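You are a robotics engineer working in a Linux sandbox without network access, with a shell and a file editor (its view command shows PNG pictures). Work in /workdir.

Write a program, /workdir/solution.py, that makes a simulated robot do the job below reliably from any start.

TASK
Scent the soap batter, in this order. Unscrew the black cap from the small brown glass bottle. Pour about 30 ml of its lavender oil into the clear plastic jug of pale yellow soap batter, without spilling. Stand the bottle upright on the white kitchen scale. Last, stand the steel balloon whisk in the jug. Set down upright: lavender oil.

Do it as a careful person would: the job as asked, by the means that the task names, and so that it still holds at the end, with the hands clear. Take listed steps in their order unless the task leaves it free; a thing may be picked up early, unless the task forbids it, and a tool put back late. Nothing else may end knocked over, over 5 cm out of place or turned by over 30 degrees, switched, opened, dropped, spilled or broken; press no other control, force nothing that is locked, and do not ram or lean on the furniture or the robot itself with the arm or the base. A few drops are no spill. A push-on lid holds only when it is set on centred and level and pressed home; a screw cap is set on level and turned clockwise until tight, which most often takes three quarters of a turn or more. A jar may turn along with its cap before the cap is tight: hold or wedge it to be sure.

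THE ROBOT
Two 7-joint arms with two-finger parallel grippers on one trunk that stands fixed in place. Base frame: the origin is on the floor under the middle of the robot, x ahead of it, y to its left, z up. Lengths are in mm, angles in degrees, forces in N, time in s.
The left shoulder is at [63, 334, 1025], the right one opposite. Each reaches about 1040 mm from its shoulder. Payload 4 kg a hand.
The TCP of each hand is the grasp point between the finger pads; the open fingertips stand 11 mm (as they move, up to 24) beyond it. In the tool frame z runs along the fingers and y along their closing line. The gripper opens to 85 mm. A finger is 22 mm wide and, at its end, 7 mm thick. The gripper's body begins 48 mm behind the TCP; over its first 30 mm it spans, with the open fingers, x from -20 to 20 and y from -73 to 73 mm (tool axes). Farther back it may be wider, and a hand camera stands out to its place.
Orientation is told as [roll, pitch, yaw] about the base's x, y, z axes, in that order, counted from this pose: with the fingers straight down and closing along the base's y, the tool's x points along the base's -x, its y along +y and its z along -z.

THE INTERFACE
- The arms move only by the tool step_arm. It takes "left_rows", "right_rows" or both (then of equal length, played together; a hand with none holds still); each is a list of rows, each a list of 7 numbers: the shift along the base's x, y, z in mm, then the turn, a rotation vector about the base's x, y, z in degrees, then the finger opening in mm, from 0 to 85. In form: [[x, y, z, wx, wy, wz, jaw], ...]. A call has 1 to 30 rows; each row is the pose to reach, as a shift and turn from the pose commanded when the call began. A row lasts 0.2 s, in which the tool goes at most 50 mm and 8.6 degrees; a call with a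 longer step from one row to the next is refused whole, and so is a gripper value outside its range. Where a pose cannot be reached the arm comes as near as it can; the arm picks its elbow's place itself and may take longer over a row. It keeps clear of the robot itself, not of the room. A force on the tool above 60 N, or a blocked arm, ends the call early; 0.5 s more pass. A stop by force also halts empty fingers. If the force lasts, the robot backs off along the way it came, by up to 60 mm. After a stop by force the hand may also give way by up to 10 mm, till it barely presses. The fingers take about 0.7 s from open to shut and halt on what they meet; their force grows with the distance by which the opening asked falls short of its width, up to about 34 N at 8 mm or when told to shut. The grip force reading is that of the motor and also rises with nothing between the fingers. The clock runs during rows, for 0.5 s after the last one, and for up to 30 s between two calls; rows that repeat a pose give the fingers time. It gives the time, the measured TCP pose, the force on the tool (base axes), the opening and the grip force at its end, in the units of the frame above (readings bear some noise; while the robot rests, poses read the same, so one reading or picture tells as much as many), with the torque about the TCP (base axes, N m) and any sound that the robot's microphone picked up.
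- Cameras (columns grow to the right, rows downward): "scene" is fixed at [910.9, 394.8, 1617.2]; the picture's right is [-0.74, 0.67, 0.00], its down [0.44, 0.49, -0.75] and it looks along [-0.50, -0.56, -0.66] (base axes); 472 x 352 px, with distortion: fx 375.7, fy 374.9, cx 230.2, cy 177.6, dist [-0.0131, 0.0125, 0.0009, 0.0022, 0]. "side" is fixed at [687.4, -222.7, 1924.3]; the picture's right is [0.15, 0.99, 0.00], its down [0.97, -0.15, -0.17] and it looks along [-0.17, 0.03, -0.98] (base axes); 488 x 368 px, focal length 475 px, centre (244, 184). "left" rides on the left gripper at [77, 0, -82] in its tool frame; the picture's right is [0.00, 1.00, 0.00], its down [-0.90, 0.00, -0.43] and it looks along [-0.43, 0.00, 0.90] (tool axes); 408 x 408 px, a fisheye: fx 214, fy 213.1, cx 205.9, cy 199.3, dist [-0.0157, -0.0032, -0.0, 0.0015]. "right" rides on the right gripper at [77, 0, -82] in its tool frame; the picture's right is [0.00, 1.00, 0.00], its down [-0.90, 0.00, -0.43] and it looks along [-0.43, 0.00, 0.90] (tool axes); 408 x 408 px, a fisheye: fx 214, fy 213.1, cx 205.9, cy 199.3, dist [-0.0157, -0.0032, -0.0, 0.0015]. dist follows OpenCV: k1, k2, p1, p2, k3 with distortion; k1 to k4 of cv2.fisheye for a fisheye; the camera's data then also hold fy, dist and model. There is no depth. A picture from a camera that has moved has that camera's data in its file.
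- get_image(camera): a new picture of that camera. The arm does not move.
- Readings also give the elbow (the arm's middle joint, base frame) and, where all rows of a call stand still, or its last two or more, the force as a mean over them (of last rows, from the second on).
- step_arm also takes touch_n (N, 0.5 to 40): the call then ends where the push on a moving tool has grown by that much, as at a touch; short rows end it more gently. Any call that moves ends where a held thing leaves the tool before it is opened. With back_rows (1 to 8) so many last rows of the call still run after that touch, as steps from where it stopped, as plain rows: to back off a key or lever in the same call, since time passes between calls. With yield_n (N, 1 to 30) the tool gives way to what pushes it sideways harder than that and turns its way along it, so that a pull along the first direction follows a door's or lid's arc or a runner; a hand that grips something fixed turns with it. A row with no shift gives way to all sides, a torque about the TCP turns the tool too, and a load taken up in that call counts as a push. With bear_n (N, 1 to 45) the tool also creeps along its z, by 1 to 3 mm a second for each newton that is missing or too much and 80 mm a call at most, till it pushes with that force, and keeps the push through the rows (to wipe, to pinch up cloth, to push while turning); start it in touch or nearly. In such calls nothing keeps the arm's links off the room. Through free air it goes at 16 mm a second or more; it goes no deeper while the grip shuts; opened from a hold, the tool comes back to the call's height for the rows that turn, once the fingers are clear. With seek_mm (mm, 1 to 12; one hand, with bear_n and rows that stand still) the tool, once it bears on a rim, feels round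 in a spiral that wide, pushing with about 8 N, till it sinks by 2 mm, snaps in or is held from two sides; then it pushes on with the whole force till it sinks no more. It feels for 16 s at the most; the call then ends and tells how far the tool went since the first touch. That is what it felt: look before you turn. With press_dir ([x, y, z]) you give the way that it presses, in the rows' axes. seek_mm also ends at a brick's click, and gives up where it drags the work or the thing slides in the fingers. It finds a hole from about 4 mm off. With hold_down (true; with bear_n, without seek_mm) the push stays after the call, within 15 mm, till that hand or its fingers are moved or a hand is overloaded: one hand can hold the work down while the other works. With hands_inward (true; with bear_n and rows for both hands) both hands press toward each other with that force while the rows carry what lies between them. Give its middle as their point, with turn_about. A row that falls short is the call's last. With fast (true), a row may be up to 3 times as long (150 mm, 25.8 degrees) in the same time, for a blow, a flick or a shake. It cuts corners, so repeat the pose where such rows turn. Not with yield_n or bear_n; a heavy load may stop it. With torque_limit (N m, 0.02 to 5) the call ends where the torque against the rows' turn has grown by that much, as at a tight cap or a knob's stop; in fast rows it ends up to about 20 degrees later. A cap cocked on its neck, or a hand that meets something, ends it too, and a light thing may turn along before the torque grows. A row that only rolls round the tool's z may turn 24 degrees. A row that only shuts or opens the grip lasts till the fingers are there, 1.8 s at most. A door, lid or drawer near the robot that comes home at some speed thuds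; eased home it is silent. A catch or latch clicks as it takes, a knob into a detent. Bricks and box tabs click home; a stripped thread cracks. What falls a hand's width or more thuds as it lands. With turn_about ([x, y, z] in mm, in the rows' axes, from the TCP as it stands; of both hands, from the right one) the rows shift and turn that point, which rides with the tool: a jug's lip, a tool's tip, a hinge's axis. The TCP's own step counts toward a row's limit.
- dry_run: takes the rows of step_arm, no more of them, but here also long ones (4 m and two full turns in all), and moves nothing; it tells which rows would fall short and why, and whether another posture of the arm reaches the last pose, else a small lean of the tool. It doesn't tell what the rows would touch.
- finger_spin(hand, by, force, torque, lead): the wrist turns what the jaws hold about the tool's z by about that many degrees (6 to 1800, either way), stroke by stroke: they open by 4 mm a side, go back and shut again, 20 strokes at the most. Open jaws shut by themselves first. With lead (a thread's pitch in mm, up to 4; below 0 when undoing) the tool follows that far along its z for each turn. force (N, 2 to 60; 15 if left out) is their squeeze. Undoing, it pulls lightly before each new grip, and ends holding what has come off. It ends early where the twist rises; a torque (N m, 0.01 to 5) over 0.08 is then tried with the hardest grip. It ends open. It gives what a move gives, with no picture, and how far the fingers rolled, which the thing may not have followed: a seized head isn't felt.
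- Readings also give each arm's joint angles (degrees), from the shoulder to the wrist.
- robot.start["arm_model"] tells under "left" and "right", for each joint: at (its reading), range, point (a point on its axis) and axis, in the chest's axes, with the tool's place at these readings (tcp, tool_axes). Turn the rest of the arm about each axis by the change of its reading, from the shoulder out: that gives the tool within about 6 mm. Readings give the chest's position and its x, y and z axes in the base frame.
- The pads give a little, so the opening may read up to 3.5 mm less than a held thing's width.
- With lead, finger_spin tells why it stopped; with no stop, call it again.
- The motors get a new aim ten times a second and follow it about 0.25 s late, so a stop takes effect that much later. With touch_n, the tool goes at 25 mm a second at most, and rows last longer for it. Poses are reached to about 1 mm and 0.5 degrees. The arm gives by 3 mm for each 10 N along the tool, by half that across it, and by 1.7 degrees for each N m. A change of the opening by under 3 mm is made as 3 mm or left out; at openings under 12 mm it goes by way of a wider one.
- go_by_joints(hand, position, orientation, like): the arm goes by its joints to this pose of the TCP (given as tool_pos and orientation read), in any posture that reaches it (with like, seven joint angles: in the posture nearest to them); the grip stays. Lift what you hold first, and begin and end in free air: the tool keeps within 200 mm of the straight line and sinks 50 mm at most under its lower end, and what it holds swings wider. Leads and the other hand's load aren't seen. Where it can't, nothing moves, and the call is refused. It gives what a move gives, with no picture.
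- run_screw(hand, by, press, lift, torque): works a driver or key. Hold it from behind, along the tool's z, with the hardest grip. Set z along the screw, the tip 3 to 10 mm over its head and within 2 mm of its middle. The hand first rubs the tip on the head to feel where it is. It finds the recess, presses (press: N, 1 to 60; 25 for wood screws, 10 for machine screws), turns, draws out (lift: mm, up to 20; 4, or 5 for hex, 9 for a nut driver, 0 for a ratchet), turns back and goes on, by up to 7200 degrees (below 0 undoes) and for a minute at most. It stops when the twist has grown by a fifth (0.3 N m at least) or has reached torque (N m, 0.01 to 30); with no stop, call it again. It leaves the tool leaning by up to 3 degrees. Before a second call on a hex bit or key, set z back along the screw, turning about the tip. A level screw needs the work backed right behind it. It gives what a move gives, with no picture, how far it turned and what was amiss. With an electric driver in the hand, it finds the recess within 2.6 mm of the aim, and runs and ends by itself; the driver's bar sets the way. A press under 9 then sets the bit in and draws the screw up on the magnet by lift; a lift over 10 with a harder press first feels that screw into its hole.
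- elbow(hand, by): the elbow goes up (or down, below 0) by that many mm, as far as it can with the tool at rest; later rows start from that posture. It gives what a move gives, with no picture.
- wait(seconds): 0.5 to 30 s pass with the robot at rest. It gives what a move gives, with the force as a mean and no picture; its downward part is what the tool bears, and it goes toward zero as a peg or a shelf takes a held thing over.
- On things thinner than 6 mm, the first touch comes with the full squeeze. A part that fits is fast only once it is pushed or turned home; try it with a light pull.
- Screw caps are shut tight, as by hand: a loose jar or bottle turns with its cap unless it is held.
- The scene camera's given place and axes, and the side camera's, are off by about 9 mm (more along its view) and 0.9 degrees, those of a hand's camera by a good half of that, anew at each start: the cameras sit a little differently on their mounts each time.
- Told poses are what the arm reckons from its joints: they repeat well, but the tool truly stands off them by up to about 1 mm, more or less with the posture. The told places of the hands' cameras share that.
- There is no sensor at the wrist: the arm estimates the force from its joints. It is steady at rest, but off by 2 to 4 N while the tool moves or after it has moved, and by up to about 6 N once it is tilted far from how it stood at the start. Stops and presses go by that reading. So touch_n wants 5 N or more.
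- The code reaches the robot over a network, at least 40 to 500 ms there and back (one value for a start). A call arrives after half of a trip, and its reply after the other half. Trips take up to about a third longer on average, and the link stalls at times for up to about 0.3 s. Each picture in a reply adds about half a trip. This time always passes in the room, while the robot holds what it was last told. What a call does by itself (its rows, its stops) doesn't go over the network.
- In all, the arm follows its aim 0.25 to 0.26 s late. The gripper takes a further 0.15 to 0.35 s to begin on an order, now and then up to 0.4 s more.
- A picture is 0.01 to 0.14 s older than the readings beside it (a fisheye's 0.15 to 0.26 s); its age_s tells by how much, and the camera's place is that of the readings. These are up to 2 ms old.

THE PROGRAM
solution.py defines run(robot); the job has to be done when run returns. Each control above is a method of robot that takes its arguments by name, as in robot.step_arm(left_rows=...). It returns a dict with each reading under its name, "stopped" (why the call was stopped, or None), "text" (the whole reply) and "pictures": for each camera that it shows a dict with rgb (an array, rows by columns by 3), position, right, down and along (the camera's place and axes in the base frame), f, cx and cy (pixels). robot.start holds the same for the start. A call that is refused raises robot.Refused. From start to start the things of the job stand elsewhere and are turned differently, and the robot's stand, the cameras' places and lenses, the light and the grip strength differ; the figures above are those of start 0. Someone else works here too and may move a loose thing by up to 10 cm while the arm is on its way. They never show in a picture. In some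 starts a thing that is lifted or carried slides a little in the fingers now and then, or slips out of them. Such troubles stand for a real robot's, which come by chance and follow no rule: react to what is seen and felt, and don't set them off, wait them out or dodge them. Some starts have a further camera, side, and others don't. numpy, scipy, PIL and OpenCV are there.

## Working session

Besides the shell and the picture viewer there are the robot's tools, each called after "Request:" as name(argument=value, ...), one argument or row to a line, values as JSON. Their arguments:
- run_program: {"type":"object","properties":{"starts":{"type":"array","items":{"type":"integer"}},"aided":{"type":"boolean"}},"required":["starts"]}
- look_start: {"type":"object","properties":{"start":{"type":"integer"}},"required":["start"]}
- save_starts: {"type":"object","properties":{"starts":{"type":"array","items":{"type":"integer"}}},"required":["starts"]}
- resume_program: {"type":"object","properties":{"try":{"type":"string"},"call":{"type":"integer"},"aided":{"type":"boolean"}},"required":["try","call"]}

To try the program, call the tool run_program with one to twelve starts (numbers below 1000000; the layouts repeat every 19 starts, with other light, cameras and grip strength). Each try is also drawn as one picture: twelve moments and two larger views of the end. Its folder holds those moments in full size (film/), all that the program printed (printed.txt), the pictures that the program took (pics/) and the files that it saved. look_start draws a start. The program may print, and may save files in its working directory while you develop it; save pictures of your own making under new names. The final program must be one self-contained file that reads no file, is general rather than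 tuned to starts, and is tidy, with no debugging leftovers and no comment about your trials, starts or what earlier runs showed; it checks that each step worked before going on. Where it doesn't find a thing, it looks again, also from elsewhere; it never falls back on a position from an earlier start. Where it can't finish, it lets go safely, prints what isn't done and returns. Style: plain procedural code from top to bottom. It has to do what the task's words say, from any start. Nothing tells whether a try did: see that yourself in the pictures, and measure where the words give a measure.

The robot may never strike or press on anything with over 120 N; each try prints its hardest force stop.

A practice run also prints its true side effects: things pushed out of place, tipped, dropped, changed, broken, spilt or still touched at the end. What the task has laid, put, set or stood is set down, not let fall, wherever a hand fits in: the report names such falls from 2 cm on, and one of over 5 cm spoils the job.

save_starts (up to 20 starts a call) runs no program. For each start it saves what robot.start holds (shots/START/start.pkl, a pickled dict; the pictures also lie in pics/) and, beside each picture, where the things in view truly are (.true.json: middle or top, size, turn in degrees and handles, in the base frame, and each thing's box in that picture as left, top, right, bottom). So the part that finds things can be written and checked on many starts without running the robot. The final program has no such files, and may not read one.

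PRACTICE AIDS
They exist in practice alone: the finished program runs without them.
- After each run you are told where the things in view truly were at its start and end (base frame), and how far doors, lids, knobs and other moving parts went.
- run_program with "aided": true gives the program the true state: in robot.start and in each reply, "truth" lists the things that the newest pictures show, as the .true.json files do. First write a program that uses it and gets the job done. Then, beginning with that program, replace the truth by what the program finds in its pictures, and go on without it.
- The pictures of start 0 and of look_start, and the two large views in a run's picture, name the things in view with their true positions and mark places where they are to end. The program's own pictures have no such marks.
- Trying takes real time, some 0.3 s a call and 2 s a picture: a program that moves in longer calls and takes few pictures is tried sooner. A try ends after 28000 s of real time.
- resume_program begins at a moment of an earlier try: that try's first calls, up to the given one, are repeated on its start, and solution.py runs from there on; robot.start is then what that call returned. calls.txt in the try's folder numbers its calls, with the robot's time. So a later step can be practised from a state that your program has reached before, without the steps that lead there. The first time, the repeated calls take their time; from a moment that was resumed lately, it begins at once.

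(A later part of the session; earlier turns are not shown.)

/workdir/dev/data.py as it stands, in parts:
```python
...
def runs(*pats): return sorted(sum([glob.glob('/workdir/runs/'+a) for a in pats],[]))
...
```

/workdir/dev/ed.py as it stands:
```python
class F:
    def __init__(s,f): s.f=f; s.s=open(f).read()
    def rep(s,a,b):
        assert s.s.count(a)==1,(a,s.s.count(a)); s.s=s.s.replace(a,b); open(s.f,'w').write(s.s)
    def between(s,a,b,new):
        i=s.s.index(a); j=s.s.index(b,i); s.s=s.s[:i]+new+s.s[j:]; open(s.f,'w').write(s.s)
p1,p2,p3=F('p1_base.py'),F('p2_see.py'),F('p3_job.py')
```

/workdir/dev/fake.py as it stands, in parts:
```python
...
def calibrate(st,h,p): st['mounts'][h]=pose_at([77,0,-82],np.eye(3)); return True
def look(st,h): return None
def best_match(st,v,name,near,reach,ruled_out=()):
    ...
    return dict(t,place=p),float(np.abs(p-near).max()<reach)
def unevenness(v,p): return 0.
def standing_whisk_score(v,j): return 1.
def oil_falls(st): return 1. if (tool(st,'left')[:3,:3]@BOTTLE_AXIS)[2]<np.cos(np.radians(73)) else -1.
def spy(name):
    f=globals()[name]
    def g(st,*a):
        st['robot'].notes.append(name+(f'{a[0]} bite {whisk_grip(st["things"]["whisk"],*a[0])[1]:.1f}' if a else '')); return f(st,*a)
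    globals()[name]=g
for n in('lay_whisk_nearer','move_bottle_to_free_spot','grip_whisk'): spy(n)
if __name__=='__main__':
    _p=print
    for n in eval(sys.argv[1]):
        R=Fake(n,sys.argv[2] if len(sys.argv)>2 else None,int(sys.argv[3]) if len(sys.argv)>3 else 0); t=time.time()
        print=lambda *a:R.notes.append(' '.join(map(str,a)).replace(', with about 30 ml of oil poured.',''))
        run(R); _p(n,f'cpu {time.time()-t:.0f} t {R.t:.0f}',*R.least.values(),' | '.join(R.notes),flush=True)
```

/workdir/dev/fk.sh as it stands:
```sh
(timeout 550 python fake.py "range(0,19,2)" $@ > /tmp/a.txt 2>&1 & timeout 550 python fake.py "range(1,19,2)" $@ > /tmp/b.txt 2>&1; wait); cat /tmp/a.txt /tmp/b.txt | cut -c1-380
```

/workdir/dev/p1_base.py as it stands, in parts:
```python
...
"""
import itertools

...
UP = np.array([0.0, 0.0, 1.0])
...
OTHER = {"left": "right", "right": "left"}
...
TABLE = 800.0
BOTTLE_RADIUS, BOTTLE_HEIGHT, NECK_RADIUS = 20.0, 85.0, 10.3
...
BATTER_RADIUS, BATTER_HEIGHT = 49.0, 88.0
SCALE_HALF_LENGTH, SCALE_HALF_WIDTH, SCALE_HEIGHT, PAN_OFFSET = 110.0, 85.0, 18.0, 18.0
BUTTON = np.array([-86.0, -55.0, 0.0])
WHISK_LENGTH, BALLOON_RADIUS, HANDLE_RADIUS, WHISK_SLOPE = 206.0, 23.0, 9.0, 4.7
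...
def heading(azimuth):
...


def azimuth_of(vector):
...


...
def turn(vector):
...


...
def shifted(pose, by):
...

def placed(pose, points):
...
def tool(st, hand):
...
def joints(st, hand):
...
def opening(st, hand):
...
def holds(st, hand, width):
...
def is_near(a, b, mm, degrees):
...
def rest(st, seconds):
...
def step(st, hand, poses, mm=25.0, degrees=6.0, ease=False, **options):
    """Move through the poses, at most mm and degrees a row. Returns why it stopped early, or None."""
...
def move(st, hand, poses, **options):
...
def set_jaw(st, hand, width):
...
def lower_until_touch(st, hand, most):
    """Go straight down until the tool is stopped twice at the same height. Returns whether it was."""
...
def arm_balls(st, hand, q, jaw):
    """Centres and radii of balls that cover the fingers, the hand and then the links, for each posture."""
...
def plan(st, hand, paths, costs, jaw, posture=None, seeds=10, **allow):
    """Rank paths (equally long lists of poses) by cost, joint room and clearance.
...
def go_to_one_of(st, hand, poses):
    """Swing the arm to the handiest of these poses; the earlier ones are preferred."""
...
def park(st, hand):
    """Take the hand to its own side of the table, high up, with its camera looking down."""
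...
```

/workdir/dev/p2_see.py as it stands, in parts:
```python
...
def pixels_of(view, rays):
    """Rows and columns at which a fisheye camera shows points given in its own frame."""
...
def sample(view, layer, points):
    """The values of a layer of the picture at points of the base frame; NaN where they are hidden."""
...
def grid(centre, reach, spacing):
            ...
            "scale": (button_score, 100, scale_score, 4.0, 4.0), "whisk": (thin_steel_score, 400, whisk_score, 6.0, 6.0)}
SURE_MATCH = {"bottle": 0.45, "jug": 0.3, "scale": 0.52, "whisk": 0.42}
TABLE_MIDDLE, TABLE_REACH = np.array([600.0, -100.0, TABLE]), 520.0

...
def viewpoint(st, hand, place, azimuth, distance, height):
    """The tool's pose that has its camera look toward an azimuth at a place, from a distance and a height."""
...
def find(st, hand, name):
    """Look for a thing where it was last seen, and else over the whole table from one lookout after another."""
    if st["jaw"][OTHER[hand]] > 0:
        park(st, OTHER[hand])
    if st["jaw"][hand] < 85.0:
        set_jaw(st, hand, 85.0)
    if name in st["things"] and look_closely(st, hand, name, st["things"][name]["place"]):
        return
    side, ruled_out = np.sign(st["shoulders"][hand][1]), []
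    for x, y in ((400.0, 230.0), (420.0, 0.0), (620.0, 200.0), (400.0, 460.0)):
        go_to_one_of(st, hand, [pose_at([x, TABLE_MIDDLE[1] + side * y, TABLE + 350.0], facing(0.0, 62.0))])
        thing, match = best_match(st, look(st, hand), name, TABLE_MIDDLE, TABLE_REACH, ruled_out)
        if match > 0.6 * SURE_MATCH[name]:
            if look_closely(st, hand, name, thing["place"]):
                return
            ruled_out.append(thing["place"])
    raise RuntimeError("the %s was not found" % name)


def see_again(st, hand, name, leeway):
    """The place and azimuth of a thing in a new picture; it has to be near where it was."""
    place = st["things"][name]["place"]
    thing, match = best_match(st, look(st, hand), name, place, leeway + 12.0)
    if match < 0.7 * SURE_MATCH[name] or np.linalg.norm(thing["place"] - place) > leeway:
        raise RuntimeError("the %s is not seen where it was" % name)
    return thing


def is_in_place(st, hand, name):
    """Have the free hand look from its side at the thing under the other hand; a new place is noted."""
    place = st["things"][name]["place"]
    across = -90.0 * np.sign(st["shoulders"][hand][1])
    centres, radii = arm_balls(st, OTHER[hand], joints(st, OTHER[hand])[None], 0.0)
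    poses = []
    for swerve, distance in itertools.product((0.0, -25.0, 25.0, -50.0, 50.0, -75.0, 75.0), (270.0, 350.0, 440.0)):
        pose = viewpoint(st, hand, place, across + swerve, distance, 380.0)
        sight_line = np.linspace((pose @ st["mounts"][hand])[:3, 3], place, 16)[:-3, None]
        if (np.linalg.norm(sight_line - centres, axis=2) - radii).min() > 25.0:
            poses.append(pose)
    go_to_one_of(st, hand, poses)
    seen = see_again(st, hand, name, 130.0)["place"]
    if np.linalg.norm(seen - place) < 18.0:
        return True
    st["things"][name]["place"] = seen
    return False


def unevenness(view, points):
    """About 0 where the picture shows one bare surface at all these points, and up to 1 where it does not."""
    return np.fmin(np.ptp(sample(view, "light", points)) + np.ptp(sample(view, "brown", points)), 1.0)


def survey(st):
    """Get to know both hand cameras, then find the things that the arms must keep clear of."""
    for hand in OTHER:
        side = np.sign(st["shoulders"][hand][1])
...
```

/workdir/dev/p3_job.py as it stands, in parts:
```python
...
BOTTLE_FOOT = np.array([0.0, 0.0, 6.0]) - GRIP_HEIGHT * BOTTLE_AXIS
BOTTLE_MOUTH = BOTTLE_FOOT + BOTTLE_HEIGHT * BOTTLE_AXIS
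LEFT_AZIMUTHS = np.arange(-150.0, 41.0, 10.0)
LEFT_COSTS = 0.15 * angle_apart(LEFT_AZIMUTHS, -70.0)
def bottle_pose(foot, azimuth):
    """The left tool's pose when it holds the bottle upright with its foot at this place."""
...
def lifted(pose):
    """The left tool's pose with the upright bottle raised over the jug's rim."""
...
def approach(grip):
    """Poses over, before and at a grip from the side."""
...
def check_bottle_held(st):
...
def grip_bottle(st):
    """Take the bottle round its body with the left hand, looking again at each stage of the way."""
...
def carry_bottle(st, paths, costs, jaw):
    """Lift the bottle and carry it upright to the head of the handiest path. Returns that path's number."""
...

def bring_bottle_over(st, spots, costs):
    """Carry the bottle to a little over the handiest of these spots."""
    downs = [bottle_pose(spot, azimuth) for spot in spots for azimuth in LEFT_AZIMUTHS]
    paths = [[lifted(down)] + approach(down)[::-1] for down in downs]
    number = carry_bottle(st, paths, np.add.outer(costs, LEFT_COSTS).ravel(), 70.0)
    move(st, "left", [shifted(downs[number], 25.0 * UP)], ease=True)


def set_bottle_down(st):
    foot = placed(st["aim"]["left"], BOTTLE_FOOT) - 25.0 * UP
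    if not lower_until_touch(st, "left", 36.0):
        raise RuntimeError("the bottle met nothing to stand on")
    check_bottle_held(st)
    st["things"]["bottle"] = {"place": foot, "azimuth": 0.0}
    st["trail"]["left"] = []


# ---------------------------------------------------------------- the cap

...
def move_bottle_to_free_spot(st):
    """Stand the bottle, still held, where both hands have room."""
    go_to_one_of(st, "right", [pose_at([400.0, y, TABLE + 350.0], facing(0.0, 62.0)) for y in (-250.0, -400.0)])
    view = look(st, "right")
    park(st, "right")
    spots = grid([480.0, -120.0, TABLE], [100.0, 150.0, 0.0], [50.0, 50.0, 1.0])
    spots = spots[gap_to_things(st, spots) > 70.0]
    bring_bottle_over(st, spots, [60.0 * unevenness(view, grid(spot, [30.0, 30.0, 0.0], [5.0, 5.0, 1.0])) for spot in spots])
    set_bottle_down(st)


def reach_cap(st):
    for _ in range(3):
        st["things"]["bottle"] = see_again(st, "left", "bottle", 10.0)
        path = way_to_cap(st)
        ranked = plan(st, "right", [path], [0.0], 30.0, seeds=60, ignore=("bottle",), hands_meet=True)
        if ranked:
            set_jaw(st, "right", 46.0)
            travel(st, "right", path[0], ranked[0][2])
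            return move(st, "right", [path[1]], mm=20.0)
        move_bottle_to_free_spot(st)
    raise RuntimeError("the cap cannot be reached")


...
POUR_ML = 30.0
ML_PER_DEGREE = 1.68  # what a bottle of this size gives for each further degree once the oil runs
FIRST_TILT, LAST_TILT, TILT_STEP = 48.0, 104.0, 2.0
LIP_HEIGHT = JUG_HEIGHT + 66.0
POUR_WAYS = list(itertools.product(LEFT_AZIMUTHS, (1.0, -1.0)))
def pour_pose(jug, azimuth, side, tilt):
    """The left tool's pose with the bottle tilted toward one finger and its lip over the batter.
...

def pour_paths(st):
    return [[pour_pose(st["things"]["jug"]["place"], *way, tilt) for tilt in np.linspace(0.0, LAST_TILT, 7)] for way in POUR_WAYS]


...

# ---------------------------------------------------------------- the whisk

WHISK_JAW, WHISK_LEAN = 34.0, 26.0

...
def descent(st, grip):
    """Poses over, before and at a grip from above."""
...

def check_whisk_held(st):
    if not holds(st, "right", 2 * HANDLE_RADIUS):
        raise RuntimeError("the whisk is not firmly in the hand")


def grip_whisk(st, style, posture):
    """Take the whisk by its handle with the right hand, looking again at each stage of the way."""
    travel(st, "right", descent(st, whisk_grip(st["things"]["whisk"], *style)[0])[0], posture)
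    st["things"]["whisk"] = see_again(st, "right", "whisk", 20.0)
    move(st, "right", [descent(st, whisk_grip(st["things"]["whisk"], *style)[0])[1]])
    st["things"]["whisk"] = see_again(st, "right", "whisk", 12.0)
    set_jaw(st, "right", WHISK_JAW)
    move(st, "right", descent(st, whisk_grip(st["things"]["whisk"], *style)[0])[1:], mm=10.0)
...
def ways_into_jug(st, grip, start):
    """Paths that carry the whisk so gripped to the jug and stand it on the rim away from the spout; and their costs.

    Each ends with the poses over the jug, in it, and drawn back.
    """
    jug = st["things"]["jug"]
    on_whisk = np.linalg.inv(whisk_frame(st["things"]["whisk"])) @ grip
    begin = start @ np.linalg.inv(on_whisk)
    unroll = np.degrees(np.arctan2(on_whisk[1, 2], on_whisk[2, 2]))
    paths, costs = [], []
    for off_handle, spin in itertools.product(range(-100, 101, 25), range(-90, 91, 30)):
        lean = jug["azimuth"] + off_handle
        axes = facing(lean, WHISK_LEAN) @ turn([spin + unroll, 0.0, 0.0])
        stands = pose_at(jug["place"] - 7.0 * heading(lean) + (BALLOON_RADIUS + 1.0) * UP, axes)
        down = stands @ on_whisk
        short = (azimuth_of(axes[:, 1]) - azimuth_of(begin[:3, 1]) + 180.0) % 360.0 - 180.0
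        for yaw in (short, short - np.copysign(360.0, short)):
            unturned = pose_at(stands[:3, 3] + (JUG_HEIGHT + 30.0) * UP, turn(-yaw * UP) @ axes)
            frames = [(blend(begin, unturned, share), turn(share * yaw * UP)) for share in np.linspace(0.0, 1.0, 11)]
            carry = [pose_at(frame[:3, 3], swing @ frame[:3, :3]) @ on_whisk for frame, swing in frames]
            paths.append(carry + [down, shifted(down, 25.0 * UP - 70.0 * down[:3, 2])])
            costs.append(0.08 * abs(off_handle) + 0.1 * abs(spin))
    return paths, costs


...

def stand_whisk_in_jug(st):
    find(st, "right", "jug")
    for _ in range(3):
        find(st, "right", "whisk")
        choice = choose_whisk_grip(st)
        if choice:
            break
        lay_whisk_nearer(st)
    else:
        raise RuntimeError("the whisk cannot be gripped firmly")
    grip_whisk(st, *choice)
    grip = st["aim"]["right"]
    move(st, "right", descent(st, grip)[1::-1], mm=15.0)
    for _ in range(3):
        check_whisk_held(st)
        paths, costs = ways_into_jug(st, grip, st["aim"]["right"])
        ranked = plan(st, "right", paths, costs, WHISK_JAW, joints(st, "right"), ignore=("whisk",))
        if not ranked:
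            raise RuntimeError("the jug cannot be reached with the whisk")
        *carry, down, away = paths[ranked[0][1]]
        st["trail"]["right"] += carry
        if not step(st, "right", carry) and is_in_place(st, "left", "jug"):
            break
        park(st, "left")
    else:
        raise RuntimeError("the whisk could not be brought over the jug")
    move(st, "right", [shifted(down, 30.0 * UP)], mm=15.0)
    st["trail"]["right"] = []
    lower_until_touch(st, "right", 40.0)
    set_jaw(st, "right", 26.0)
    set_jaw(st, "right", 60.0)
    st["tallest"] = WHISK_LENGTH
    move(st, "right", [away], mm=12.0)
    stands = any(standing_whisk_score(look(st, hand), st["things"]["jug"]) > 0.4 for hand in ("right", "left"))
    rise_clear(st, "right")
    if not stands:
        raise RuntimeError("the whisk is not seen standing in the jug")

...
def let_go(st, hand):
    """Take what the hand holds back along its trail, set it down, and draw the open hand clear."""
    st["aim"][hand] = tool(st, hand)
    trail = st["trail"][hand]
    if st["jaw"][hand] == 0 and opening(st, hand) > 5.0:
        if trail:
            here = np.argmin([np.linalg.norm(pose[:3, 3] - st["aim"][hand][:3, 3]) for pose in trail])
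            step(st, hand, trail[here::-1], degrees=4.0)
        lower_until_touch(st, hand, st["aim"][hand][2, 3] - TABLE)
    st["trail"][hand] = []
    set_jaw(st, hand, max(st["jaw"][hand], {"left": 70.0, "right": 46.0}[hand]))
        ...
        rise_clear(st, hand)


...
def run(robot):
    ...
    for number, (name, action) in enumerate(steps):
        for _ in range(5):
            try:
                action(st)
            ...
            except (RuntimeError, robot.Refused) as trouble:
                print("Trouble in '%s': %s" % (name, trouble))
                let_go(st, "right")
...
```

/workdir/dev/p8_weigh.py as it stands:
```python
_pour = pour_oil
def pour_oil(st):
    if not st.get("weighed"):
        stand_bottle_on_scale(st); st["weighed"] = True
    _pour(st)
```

```bash
cd /workdir/dev && cat > sc.py <<'E'
import re,sys,glob
from data import runs
for r in runs(*sys.argv[1:]):
    tag=None;o={}
    for l in open(r+'/log.txt'):
        if l.startswith('  pic'): tag=l.split()[3]
        m=re.match(r"\s+= best_match \('(\w+)', .*, ([-\d.]+)\)$",l)
        if m:
            k='c' if 'closely' in tag else 'w' if 'in_place' in tag else 'a' if 'again' in tag else 'F'
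            o.setdefault(m[1],[]).append(k+'%02d'%(100*float(m[2])))
    print(r[-2:],' | '.join(n[0]+' '+' '.join(v[:13]) for n,v in o.items() if n in 'whisk'),'|| min',*[n[0]+':'+','.join(k+min(x[1:] for x in v if x[0]==k) for k in 'Fcaw' if any(x[0]==k for x in v)) for n,v in o.items() if n!='whisk'])
E
python3 sc.py '013_*' '014_*'
```

```text
27 w F70 c66 c65 a54 a40 || min s:F78,c81,w92 j:F60,c72,w41 b:F51,c70,a52
32 w F60 c72 c61 a69 a50 c73 a54 a41 || min s:F80,c76,w93 j:F51,c63,w38 b:F92,c82,a44
33 w F41 c63 c60 a68 a49 || min s:F89,c86,w91 j:F56,c57,w43 b:F92,c67,a54
35 w F34 c68 c59 a72 a48 c73 a66 a49 || min s:F91,c76,w94 j:F60,c66,w40 b:F89,c66,a57
36 w F38 c43 || min s:F92,c86,w15 j:F60,c67 b:F92,c73,a50
37 w F62 c64 c70 a65 a43 c64 a63 a46 || min s:F88,c78,w85 j:F56,c62,w35 b:F94,c70,a56
38 w F61 c59 c57 a50 a33 c57 a56 a35 || min s:F85,c90,w89 j:F49,c61,w38 b:F77,c62,a51
39 w F45 c57 c70 a68 a47 || min s:F92,c87,w91 j:F63,c59,w43 b:F91,c68,a59
40 w F56 c67 c53 a57 a53 c56 a57 a49 || min s:F88,c69,w89 j:F45,c65,w46 b:F90,c67,a57
41 w F52 c59 c48 a56 a53 || min s:F89,c86,w85 j:F36,c54,w33 b:F85,c60,a56
42 w F49 c11 c14 c10 F39 c63 c59 a59 a47 c51 a60 a44 || min s:F83,c85,w79 j:F54,c47,w31 b:F90,c70,a56
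43 w F39 c72 c56 a59 a45 || min s:F89,c82,w86 j:F55,c61,w42 b:F89,c67,a44
44 w F54 c13 c09 c10 F49 c66 || min s:F79,c84,w92 j:F52,c61,w36 b:F88,c67,a56
45 w F28 c56 c61 a62 a46 c64 c66 a61 a49 c61 a62 a45 c67 || min s:F89,c85,w88 j:F61,c62,w26 b:F81,c66,a55
```

```bash
cd /workdir/dev && python3 - <<'E'
from ed import *
p2.between('def is_in_place','def unevenness','''def check_in_place(st, hand, name):
    """Have the free hand look from its side, anew from elsewhere if need be, at the thing under the other hand."""
    thing = st["things"][name]
    mark = thing["place"] + turn(thing["azimuth"] * UP) @ {"jug": BATTER_HEIGHT * UP, "scale": DISPLAY}[name]
    across = -90.0 * np.sign(st["shoulders"][hand][1])
    centres, radii = arm_balls(st, OTHER[hand], joints(st, OTHER[hand])[None], opening(st, OTHER[hand]))
    poses = []
    for swerve, distance in itertools.product((0.0, -25.0, 25.0, -50.0, 50.0, -75.0, 75.0), (270.0, 350.0, 440.0)):
        pose = viewpoint(st, hand, thing["place"], across + swerve, distance, 270.0 + 0.4 * distance)
        sight_line = np.linspace((pose @ st["mounts"][hand])[:3, 3], mark, 30)[:, None]
        if (np.linalg.norm(sight_line - centres, axis=2) - radii).min() > 25.0:
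            poses.append(pose)
    reachable = plan(st, hand, [[pose] for pose in poses], np.zeros(len(poses)), opening(st, hand), seeds=20)
    poses = [poses[number] for number in sorted(number for _, number, _ in reachable)]
    for _ in range(3 if poses else 0):
        go_to_one_of(st, hand, poses)
        view = look(st, hand)
        seen, match = best_match(st, view, name, thing["place"], 120.0)
        if match > LIKELY * SURE_MATCH[name]:
            pixels = pixels_of(view, placed(np.linalg.inv(view["pose"]), [mark, mark + seen["place"] - thing["place"]]))
            if np.linalg.norm(np.diff(pixels)) < np.radians(2.0) * view["f"]:
                return
        poses = [pose for pose in poses if not is_near(tool(st, hand), pose, 110.0, 180.0)]
    if reachable:
        raise RuntimeError("the %s is not seen where it was" % name)


''')
p2.rep('''"whisk": 0.42}
''','''"whisk": 0.4}
LIKELY = 0.58  # the share of that score which will do for a thing that is seen where it is expected
''')
p2.rep('match < 0.7 * SURE_MATCH[name] or','match < LIKELY * SURE_MATCH[name] or')
p2.rep('if match > 0.6 * SURE_MATCH[name]:','if match > LIKELY * SURE_MATCH[name]:')
p2.rep('which will do for a thing that is seen where it is expected','which will do where another picture bears it out')
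p1.rep('BUTTON = np.array([-86.0, -55.0, 0.0])','BUTTON, DISPLAY = np.array([-86.0, -55.0, 0.0]), np.array([-84.0, -20.0, SCALE_HEIGHT])')
p3.between('def bring_bottle_over','# ---------------------------------------------------------------- the cap','''def bring_bottle_over(st, spots, costs):
    """Carry the bottle to high over the handiest of these spots. Returns the pose that stands it there."""
    downs = [bottle_pose(spot, azimuth) for spot in spots for azimuth in LEFT_AZIMUTHS]
    paths = [[lifted(down)] + approach(down)[::-1] for down in downs]
    return downs[carry_bottle(st, paths, np.add.outer(costs, LEFT_COSTS).ravel(), 70.0)]


def set_bottle_down(st, down):
    move(st, "left", [shifted(down, 25.0 * UP)], ease=True)
    if not lower_until_touch(st, "left", 36.0):
        raise RuntimeError("the bottle met nothing to stand on")
    check_bottle_held(st)
    st["things"]["bottle"] = {"place": placed(down, BOTTLE_FOOT), "azimuth": 0.0}
    st["trail"]["left"] = []


''')
p3.rep('''    bring_bottle_over(st, spots, [60.0 * unevenness(view, grid(spot, [30.0, 30.0, 0.0], [5.0, 5.0, 1.0])) for spot in spots])
    set_bottle_down(st)
''','''    costs = [60.0 * unevenness(view, grid(spot, [30.0, 30.0, 0.0], [5.0, 5.0, 1.0])) for spot in spots]
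    set_bottle_down(st, bring_bottle_over(st, spots, costs))
''')
p3.rep('''ML_PER_DEGREE = 1.68''','''ML_PER_DEGREE = 1.57''')
p3.rep('48.0, 104.0, 2.0','48.0, 104.0, 1.75')
p3.between('def oil_falls','# ---------------------------------------------------------------- the whisk','''def oil_falls(st):
    """From -1 for no to 1 for yes: whether something flickers under the bottle's mouth between two pictures."""
    views = [look(st, "left"), look(st, "left")]
    first, second = (cv2.GaussianBlur(view["rgb"] + 10.0, (0, 0), 1.0) for view in views)
    change = np.abs(first - second * cv2.GaussianBlur(first, (0, 0), 6.0) / cv2.GaussianBlur(second, (0, 0), 6.0))
    edges = np.minimum(*[cv2.morphologyEx(rgb, cv2.MORPH_GRADIENT, np.ones((3, 3))) for rgb in (first, second)])
    view = dict(views[0], grain=change.mean(2) + 0.2, flicker=(change - 0.6 * edges).max(2))
    eye = view["pose"][:3, 3]
    fall = grid(placed(tool(st, "left"), BOTTLE_MOUTH) - 55.0 * UP, [15.0, 15.0, 32.0], [1.5, 1.5, 1.0])
    behind = eye + (fall - eye) * (TABLE + BATTER_HEIGHT - eye[2]) / np.minimum(fall[:, 2:] - eye[2], -1.0)
    off_centre = np.linalg.norm((behind - st["things"]["jug"]["place"])[:, :2], axis=1)
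    fall = fall[off_centre > BATTER_RADIUS + 11.0]  # the batter glitters by itself
    strength = np.nanmax(sample(view, "flicker", fall)) / np.nanmedian(sample(view, "grain", fall))
    return float(np.log2(np.clip(strength / 13.0, 0.5, 2.0)))


def case_for_flow(st):
    """How much the pictures speak for the oil having run during the last 0, 1, 2 ... steps of the tilt."""
    return np.cumsum([0.0] + st["flow"][::-1])


def poured_ml(st):
    return case_for_flow(st).argmax() * TILT_STEP * ML_PER_DEGREE


def pour_oil(st):
    """Tilt the bottle over the jug step by step, and measure the oil by the tilt added since it began to run."""
    grip_bottle(st)
    find(st, "right", "jug")
    park(st, "right")
    way = POUR_WAYS[carry_bottle(st, pour_paths(st), np.zeros(len(POUR_WAYS)), 40.0)]
    jug, tilt = st["things"]["jug"]["place"], FIRST_TILT
    move(st, "left", [pour_pose(jug, *way, less) for less in np.linspace(0.0, tilt, 7)], degrees=4.0)
    try:
        check_in_place(st, "right", "jug")
        while poured_ml(st) < POUR_ML:
            tilt += TILT_STEP
            if tilt > LAST_TILT:
                raise RuntimeError("too little oil was seen to run")
            move(st, "left", [pour_pose(jug, *way, tilt)], degrees=1.0)
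            check_bottle_held(st)
            if tilt > FIRST_TILT + TILT_STEP * len(st["flow"]):
                st["flow"].append(1.0 if case_for_flow(st).max() > 2.5 else oil_falls(st))
        rest(st, 6.0)
    finally:
        step(st, "left", [pour_pose(jug, *way, less) for less in np.linspace(tilt, 0.0, 13)[1:]], degrees=4.0)


def stand_bottle_on_scale(st):
    if not holds(st, "left", 2 * BOTTLE_RADIUS):
        find(st, "left", "scale")
        grip_bottle(st)
    park(st, "right")
    scale = st["things"]["scale"]
    pan = scale["place"] + PAN_OFFSET * heading(scale["azimuth"]) + SCALE_HEIGHT * UP
    down = bring_bottle_over(st, [pan], [0.0])
    check_in_place(st, "right", "scale")
    set_bottle_down(st, down)
    set_jaw(st, "left", 44.0)
    set_jaw(st, "left", 70.0)
    move(st, "left", approach(st["aim"]["left"])[1::-1], mm=15.0)
    find(st, "left", "bottle")
    if np.linalg.norm(st["things"]["bottle"]["place"] - pan) > 50.0:
        raise RuntimeError("the bottle does not stand on the scale")


''')
p3.rep('WHISK_JAW, WHISK_LEAN = 34.0, 26.0','WHISK_JAW, WHISK_LEAN = 34.0, 25.0')
p3.rep('jug["place"] - 7.0 * heading(lean)','jug["place"] - 10.0 * heading(lean)')
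p3.between('''    for _ in range(3):
        check_whisk_held(st)''','''    set_jaw(st, "right", 26.0)''','''    check_whisk_held(st)
    paths, costs = ways_into_jug(st, grip, st["aim"]["right"])
    ranked = plan(st, "right", paths, costs, WHISK_JAW, joints(st, "right"), ignore=("whisk",))
    if not ranked:
        raise RuntimeError("the jug cannot be reached with the whisk")
    *carry, down, away = paths[ranked[0][1]]
    st["trail"]["right"] = carry
    move(st, "right", carry)
    check_in_place(st, "left", "jug")
    lower_whisk(st, down)
    st["trail"]["right"] = []
''')
p3.rep('''def stand_whisk_in_jug(st):''','''def lower_whisk(st, down):
    """Lower the whisk to the jug's floor; while its handle lands on the rim first, ease it toward the middle."""
    inward = heading(azimuth_of(st["things"]["jug"]["place"] - down[:3, 3]))
    heights = [40.0]
    move(st, "right", [shifted(down, heights[0] * UP)], mm=15.0)
    for _ in range(5):
        check_whisk_held(st)
        lower_until_touch(st, "right", heights[-1] + 14.0)
        heights.append(st["aim"]["right"][2, 3] - down[2, 3])
        if heights[-1] < 4.5 or heights[-2] - 2.0 < heights[-1] < 25.0:
            return
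        move(st, "right", [shifted(st["aim"]["right"], 6.0 * inward + 3.0 * UP)], mm=3.0)
    raise RuntimeError("the whisk does not reach the jug's floor")


def stand_whisk_in_jug(st):''')
p3.rep('''        for _ in range(5):
            try:''','''        for _ in range(8):
            try:''')
s=open('fake.py').read()
s=s.replace("def look(st,h): return None","def look(st,h): return dict(pose=tool(st,h)@st['mounts'][h],f=214.,fy=214.,cx=204,cy=204,dist=[0,0,0,0])")
open('fake.py','w').write(s)
E
sh fk.sh
```

```text
0 cpu 4 t 299 9 set_jaw grip_whisk(138.0, -10, 0.0) bite 10.2 | Done
2 cpu 5 t 327 10 move lay_whisk_nearer | grip_whisk(112.0, -15, 0.0) bite 11.5 | grip_whisk(150.0, -10, 0.0) bite 9.2 | Done
4 cpu 5 t 321 10 move lay_whisk_nearer | grip_whisk(112.0, -5, 12.0) bite 8.5 | grip_whisk(138.0, 0, 0.0) bite 10.3 | Done
6 cpu 4 t 293 10 move grip_whisk(138.0, 0, 6.0) bite 7.9 | Done
8 cpu 4 t 309 6 set_jaw grip_whisk(138.0, -10, 0.0) bite 10.2 | Done
10 cpu 5 t 324 10 move lay_whisk_nearer | grip_whisk(112.0, -5, -12.0) bite 8.5 | grip_whisk(138.0, 0, -6.0) bite 7.9 | Done
12 cpu 5 t 296 10 move grip_whisk(138.0, 10, 0.0) bite 8.7 | Done
14 cpu 5 t 312 8 set_jaw grip_whisk(138.0, 0, 0.0) bite 10.3 | Done
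16 cpu 6 t 329 10 move lay_whisk_nearer | grip_whisk(112.0, 15, -12.0) bite 5.0 | grip_whisk(138.0, 0, 0.0) bite 10.3 | Done
18 cpu 5 t 323 9 set_jaw lay_whisk_nearer | grip_whisk(112.0, -15, 0.0) bite 11.5 | grip_whisk(138.0, -10, 0.0) bite 10.2 | Done
1 cpu 5 t 302 10 move grip_whisk(138.0, 0, 0.0) bite 10.3 | Done
3 cpu 4 t 295 10 move grip_whisk(138.0, 20, 0.0) bite 7.2 | Done
5 cpu 4 t 299 10 move grip_whisk(150.0, -10, 6.0) bite 6.8 | Done
7 cpu 6 t 324 10 move lay_whisk_nearer | grip_whisk(112.0, -5, -20.0) bite 5.4 | grip_whisk(138.0, 0, 0.0) bite 10.3 | Done
9 cpu 5 t 321 10 move lay_whisk_nearer | grip_whisk(112.0, -5, 12.0) bite 8.5 | grip_whisk(138.0, 0, 6.0) bite 7.9 | Done
11 cpu 5 t 294 10 move grip_whisk(138.0, 0, 0.0) bite 10.3 | Done
13 cpu 5 t 331 6 set_jaw lay_whisk_nearer | grip_whisk(112.0, -25, 0.0) bite 10.1 | grip_whisk(138.0, -10, 0.0) bite 10.2 | Done
15 cpu 5 t 297 6 turn_cap_off grip_whisk(150.0, -10, 0.0) bite 9.2 | Done
17 cpu 5 t 291 10 move grip_whisk(138.0, 0, 0.0) bite 10.3 | Done
```

```bash
cd /workdir/dev && python3 - <<'E'
from ed import *
p3.between('''    check_whisk_held(st)
    paths, costs = ways_into_jug(st, grip, st["aim"]["right"])''','''    check_in_place(st, "left", "jug")''','''    down, away = carry_whisk(st)
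''')
p3.rep('''    grip = st["aim"]["right"]
    move(st, "right", descent(st, grip)[1::-1], mm=15.0)
    down, away''','''    down, away''')
p3.rep('''def lower_whisk(st, down):''','''def carry_whisk(st):
    """Lift the whisk and bring it over the jug, balloon down. Returns the poses in the jug and drawn back from it."""
    grip = st["aim"]["right"]
    move(st, "right", descent(st, grip)[1::-1], mm=15.0)
    for _ in range(3):
        check_whisk_held(st)
        paths, costs = ways_into_jug(st, grip, st["aim"]["right"])
        ranked = plan(st, "right", paths, costs, WHISK_JAW, joints(st, "right"), ignore=("whisk",))
        if not ranked:
            break
        *carry, down, away = paths[ranked[0][1]]
        st["trail"]["right"] += carry
        if not step(st, "right", carry):
            return down, away
    raise RuntimeError("the jug cannot be reached with the whisk")


def lower_whisk(st, down):''')
p3.rep('''        if trail:
            here''','''        if trail:
            with contextlib.suppress(RuntimeError):
                park(st, OTHER[hand])
            here''')
p1.rep('import itertools','import contextlib\nimport itertools')
E
for m in jug jug2 scale; do echo == $m; sh fk.sh $m 1 | sed 's/grip_whisk([^)]*) bite [0-9.]* |//g; s/lay_whisk_nearer |//; s/Trouble in//g' | cut -c1-230; done
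```

```text
== jug
0 cpu 6 t 397 7 step moved jug [ 455. -521.  800.] |  'pour the oil': the jug is not seen where it was |  Done
2 cpu 7 t 414 10 move moved jug [ 369. -207.  800.] |  'pour the oil': the jug is not seen where it was |    Done
4 cpu 7 t 412 8 set_jaw moved jug [ 367. -341.  800.] |  'pour the oil': the jug is not seen where it was |    Done
6 cpu 6 t 379 10 move moved jug [ 555. -307.  800.] |  'pour the oil': the jug is not seen where it was |  Done
8 cpu 6 t 392 6 set_jaw moved jug [ 398. -449.  800.] |  'pour the oil': the jug is not seen where it was |  Done
10 cpu 7 t 401 10 move moved jug [ 470. -247.  800.] |  'pour the oil': the jug is not seen where it was |    Done
12 cpu 7 t 383 10 move moved jug [ 531. -449.  800.] |  'pour the oil': the jug is not seen where it was |  Done
14 cpu 7 t 389 -8 carry_bottle moved jug [ 472. -158.  800.] |  'pour the oil': the jug is not seen where it was |  Done
16 cpu 8 t 405 10 move moved jug [ 507. -300.  800.] |  'pour the oil': the jug is not seen where it was |    Done
18 cpu 7 t 408 10 move moved jug [ 567. -375.  800.] |  'pour the oil': the jug is not seen where it was |    Done
1 cpu 7 t 385 10 move moved jug [ 370. -214.  800.] |  'pour the oil': the jug is not seen where it was |  Done
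3 cpu 6 t 377 4 step moved jug [ 433. -106.  800.] |  'pour the oil': the jug is not seen where it was |  Done
5 cpu 5 t 391 10 move moved jug [ 519. -323.  800.] |  'pour the oil': the jug is not seen where it was |  Done
7 cpu 8 t 422 8 move moved jug [ 484. -420.  800.] |  'pour the oil': the jug is not seen where it was |    Done
9 cpu 6 t 407 -12 step moved jug [ 494. -102.  800.] |  'pour the oil': the jug is not seen where it was |    Done
11 cpu 7 t 387 10 move moved jug [ 380. -488.  800.] |  'pour the oil': the jug is not seen where it was |  Done
13 cpu 7 t 405 10 move moved jug [ 546. -194.  800.] |  'pour the oil': the jug is not seen where it was |    Done
15 cpu 7 t 381 6 turn_cap_off moved jug [ 530. -209.  800.] |  'pour the oil': the jug is not seen where it was |  Done
17 cpu 7 t 388 8 move moved jug [ 516. -256.  800.] |  'pour the oil': the jug is not seen where it was |  Done
== jug2
0 cpu 5 t 299 9 set_jaw  Done
2 cpu 5 t 327 10 move    Done
4 cpu 6 t 321 10 move    Done
6 cpu 7 t 371 10 move  moved jug [ 555. -307.  800.] |  'stand the whisk in the jug': the jug is not seen where it was |  Done
8 cpu 6 t 385 10 move  moved jug [ 500. -287.  800.] |  'stand the whisk in the jug': the left arm cannot reach a place to look from |  Done
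10 cpu 5 t 324 10 move    Done
12 cpu 5 t 296 10 move  Done
14 cpu 7 t 400 9 move  moved jug [ 490. -254.  800.] |  'stand the whisk in the jug': the jug is not seen where it was |  Done
16 cpu 7 t 410 8 set_jaw    moved jug [ 440. -458.  800.] |  'stand the whisk in the jug': the jug is not seen where it was |  Done
18 cpu 7 t 408 10 move    moved jug [ 493. -268.  800.] |  'stand the whisk in the jug': the left arm cannot reach a place to look from |  Done
1 cpu 5 t 302 10 move  Done
3 cpu 4 t 295 10 move  Done
5 cpu 4 t 299 10 move  Done
7 cpu 8 t 415 10 move    moved jug [ 467. -371.  800.] |  'stand the whisk in the jug': the left arm cannot reach a place to look from |  Done
9 cpu 7 t 413 10 move    moved jug [351. -46. 800.] |  'stand the whisk in the jug': the jug is not seen where it was |  Done
11 cpu 5 t 294 10 move  Done
13 cpu 5 t 331 6 set_jaw    Done
15 cpu 7 t 375 6 turn_cap_off  moved jug [ 571. -261.  800.] |  'stand the whisk in the jug': the jug is not seen where it was |  Done
17 cpu 7 t 378 10 move  moved jug [ 401. -360.  800.] |  'stand the whisk in the jug': the jug is not seen where it was |  Done
== scale
0 cpu 6 t 378 9 set_jaw moved scale [509. 227. 800.] |  'stand the bottle on the scale': the scale is not seen where it was |  Done
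2 cpu 5 t 327 10 move    Done
4 cpu 5 t 321 10 move    Done
6 cpu 4 t 293 10 move  Done
8 cpu 5 t 389 6 set_jaw moved scale [518. 272. 800.] |  'stand the bottle on the scale': the scale is not seen where it was |  Done
10 cpu 5 t 324 10 move    Done
12 cpu 6 t 384 10 move moved scale [473. 273. 800.] |  'stand the bottle on the scale': the scale is not seen where it was |  Done
14 cpu 5 t 312 8 set_jaw  Done
16 cpu 7 t 400 10 move moved scale [480. 263. 800.] |  'stand the bottle on the scale': the scale is not seen where it was |    Done
18 cpu 5 t 323 9 set_jaw    Done
1 cpu 5 t 302 10 move  Done
3 cpu 4 t 295 10 move  Done
5 cpu 4 t 299 10 move  Done
7 cpu 7 t 416 10 move moved scale [502. 219. 800.] |  'stand the bottle on the scale': the scale is not seen where it was |    Done
9 cpu 5 t 321 10 move    Done
11 cpu 7 t 382 10 move moved scale [506. 217. 800.] |  'stand the bottle on the scale': the scale is not seen where it was |  Done
13 cpu 5 t 331 6 set_jaw    Done
15 cpu 5 t 297 6 turn_cap_off  Done
17 cpu 5 t 291 10 move  Done
```

```bash
cd /workdir/dev && python3 - <<'E'
from ed import *
p2.between('def check_in_place','def unevenness','''def is_in_place(st, hand, name):
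    """Have the free hand look from its side at the thing under the other hand; a new place is noted."""
    thing = st["things"][name]
    mark = thing["place"] + turn(thing["azimuth"] * UP) @ {"jug": BATTER_HEIGHT * UP, "scale": DISPLAY}[name]
    across = -90.0 * np.sign(st["shoulders"][hand][1])
    centres, radii = arm_balls(st, OTHER[hand], joints(st, OTHER[hand])[None], opening(st, OTHER[hand]))
    poses = []
    for swerve, distance in itertools.product((0.0, -25.0, 25.0, -50.0, 50.0, -75.0, 75.0), (270.0, 350.0, 440.0, 540.0)):
        pose = viewpoint(st, hand, thing["place"], across + swerve, distance, 270.0 + 0.4 * distance)
        sight_line = np.linspace((pose @ st["mounts"][hand])[:3, 3], mark, 30)[:, None]
        if (np.linalg.norm(sight_line - centres, axis=2) - radii).min() > 25.0:
            poses.append(pose)
    for _ in range(3):
        go_to_one_of(st, hand, poses)
        view = look(st, hand)
        seen, match = best_match(st, view, name, thing["place"], 120.0)
        if match > LIKELY * SURE_MATCH[name]:
            pixels = pixels_of(view, placed(np.linalg.inv(view["pose"]), [mark, mark + seen["place"] - thing["place"]]))
            if np.linalg.norm(np.diff(pixels)) < np.radians(2.0) * view["f"]:
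                return True
            thing["place"] = seen["place"]
            return False
        poses = [pose for pose in poses if not is_near(tool(st, hand), pose, 110.0, 180.0)]
    raise RuntimeError("the %s is not seen where it was" % name)


''')
p3.between('def pour_oil','''    set_bottle_down(st, down)
    set_jaw(st, "left", 44.0)''','''def tilt_until_poured(st, jug, way):
    """Tilt the bottle on step by step, measure the oil by the tilt added since it began to run, and tilt back."""
    tilt = FIRST_TILT
    try:
        while poured_ml(st) < POUR_ML:
            tilt += TILT_STEP
            if tilt > LAST_TILT:
                raise RuntimeError("too little oil was seen to run")
            move(st, "left", [pour_pose(jug, *way, tilt)], degrees=1.0)
            check_bottle_held(st)
            if tilt > FIRST_TILT + TILT_STEP * len(st["flow"]):
                st["flow"].append(1.0 if case_for_flow(st).max() > 2.5 else oil_falls(st))
        rest(st, 6.0)
    finally:
        step(st, "left", tilting(jug, way, tilt, FIRST_TILT), degrees=4.0)


def pour_oil(st):
    grip_bottle(st)
    find(st, "right", "jug")
    for _ in range(3):
        park(st, "right")
        way = POUR_WAYS[carry_bottle(st, pour_paths(st), np.zeros(len(POUR_WAYS)), 40.0)]
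        jug = st["things"]["jug"]["place"]
        move(st, "left", tilting(jug, way, 0.0, FIRST_TILT), degrees=4.0)
        try:
            if is_in_place(st, "right", "jug"):
                return tilt_until_poured(st, jug, way)
        finally:
            step(st, "left", tilting(jug, way, FIRST_TILT, 0.0), degrees=4.0)
    raise RuntimeError("the jug does not stay in its place")


def stand_bottle_on_scale(st):
    if not holds(st, "left", 2 * BOTTLE_RADIUS):
        find(st, "left", "scale")
        grip_bottle(st)
    for _ in range(3):
        park(st, "right")
        scale = st["things"]["scale"]
        pan = scale["place"] + PAN_OFFSET * heading(scale["azimuth"]) + SCALE_HEIGHT * UP
        down = bring_bottle_over(st, [pan], [0.0])
        if is_in_place(st, "right", "scale"):
            break
    else:
        raise RuntimeError("the scale does not stay in its place")
''')
p3.between('def pour_paths','def oil_falls','''def tilting(jug, way, begin, end):
    return [pour_pose(jug, *way, tilt) for tilt in np.linspace(begin, end, 7)]


def pour_paths(st):
    return [tilting(st["things"]["jug"]["place"], way, 0.0, LAST_TILT) for way in POUR_WAYS]


''')
p3.rep('''        if not step(st, "right", carry):
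            return down, away
    raise RuntimeError("the jug cannot be reached with the whisk")''','''        if not step(st, "right", carry) and is_in_place(st, "left", "jug"):
            return down, away
        park(st, "left")
    raise RuntimeError("the whisk could not be brought over the jug")''')
p3.rep('''    check_in_place(st, "left", "jug")
''','')
E
for m in "" jug jug2; do echo == $m; sh fk.sh $m | sed 's/grip_whisk([^)]*) bite [0-9.]* |//g; s/lay_whisk_nearer |//; s/Trouble in//g' | cut -c1-200 | grep -v "^[0-9]* cpu [0-9]* t [0-9]* [0-9]* [a-z_]* *\(moved [^|]*|\)\? *Done$"; done
```

```text
==
== jug
0 cpu 6 t 364 7 tilt_until_poured moved jug [ 521. -551.  800.] |  'stand the bottle on the scale': the bottle cannot be carried to where it has to go |  Done
== jug2
```

```bash
cd /workdir && cat dev/p1_base.py dev/p2_see.py dev/p3_job.py dev/p8_weigh.py dev/p9_log.py > solution.py && python3 -c "import solution"
```

```text
(no output)
```

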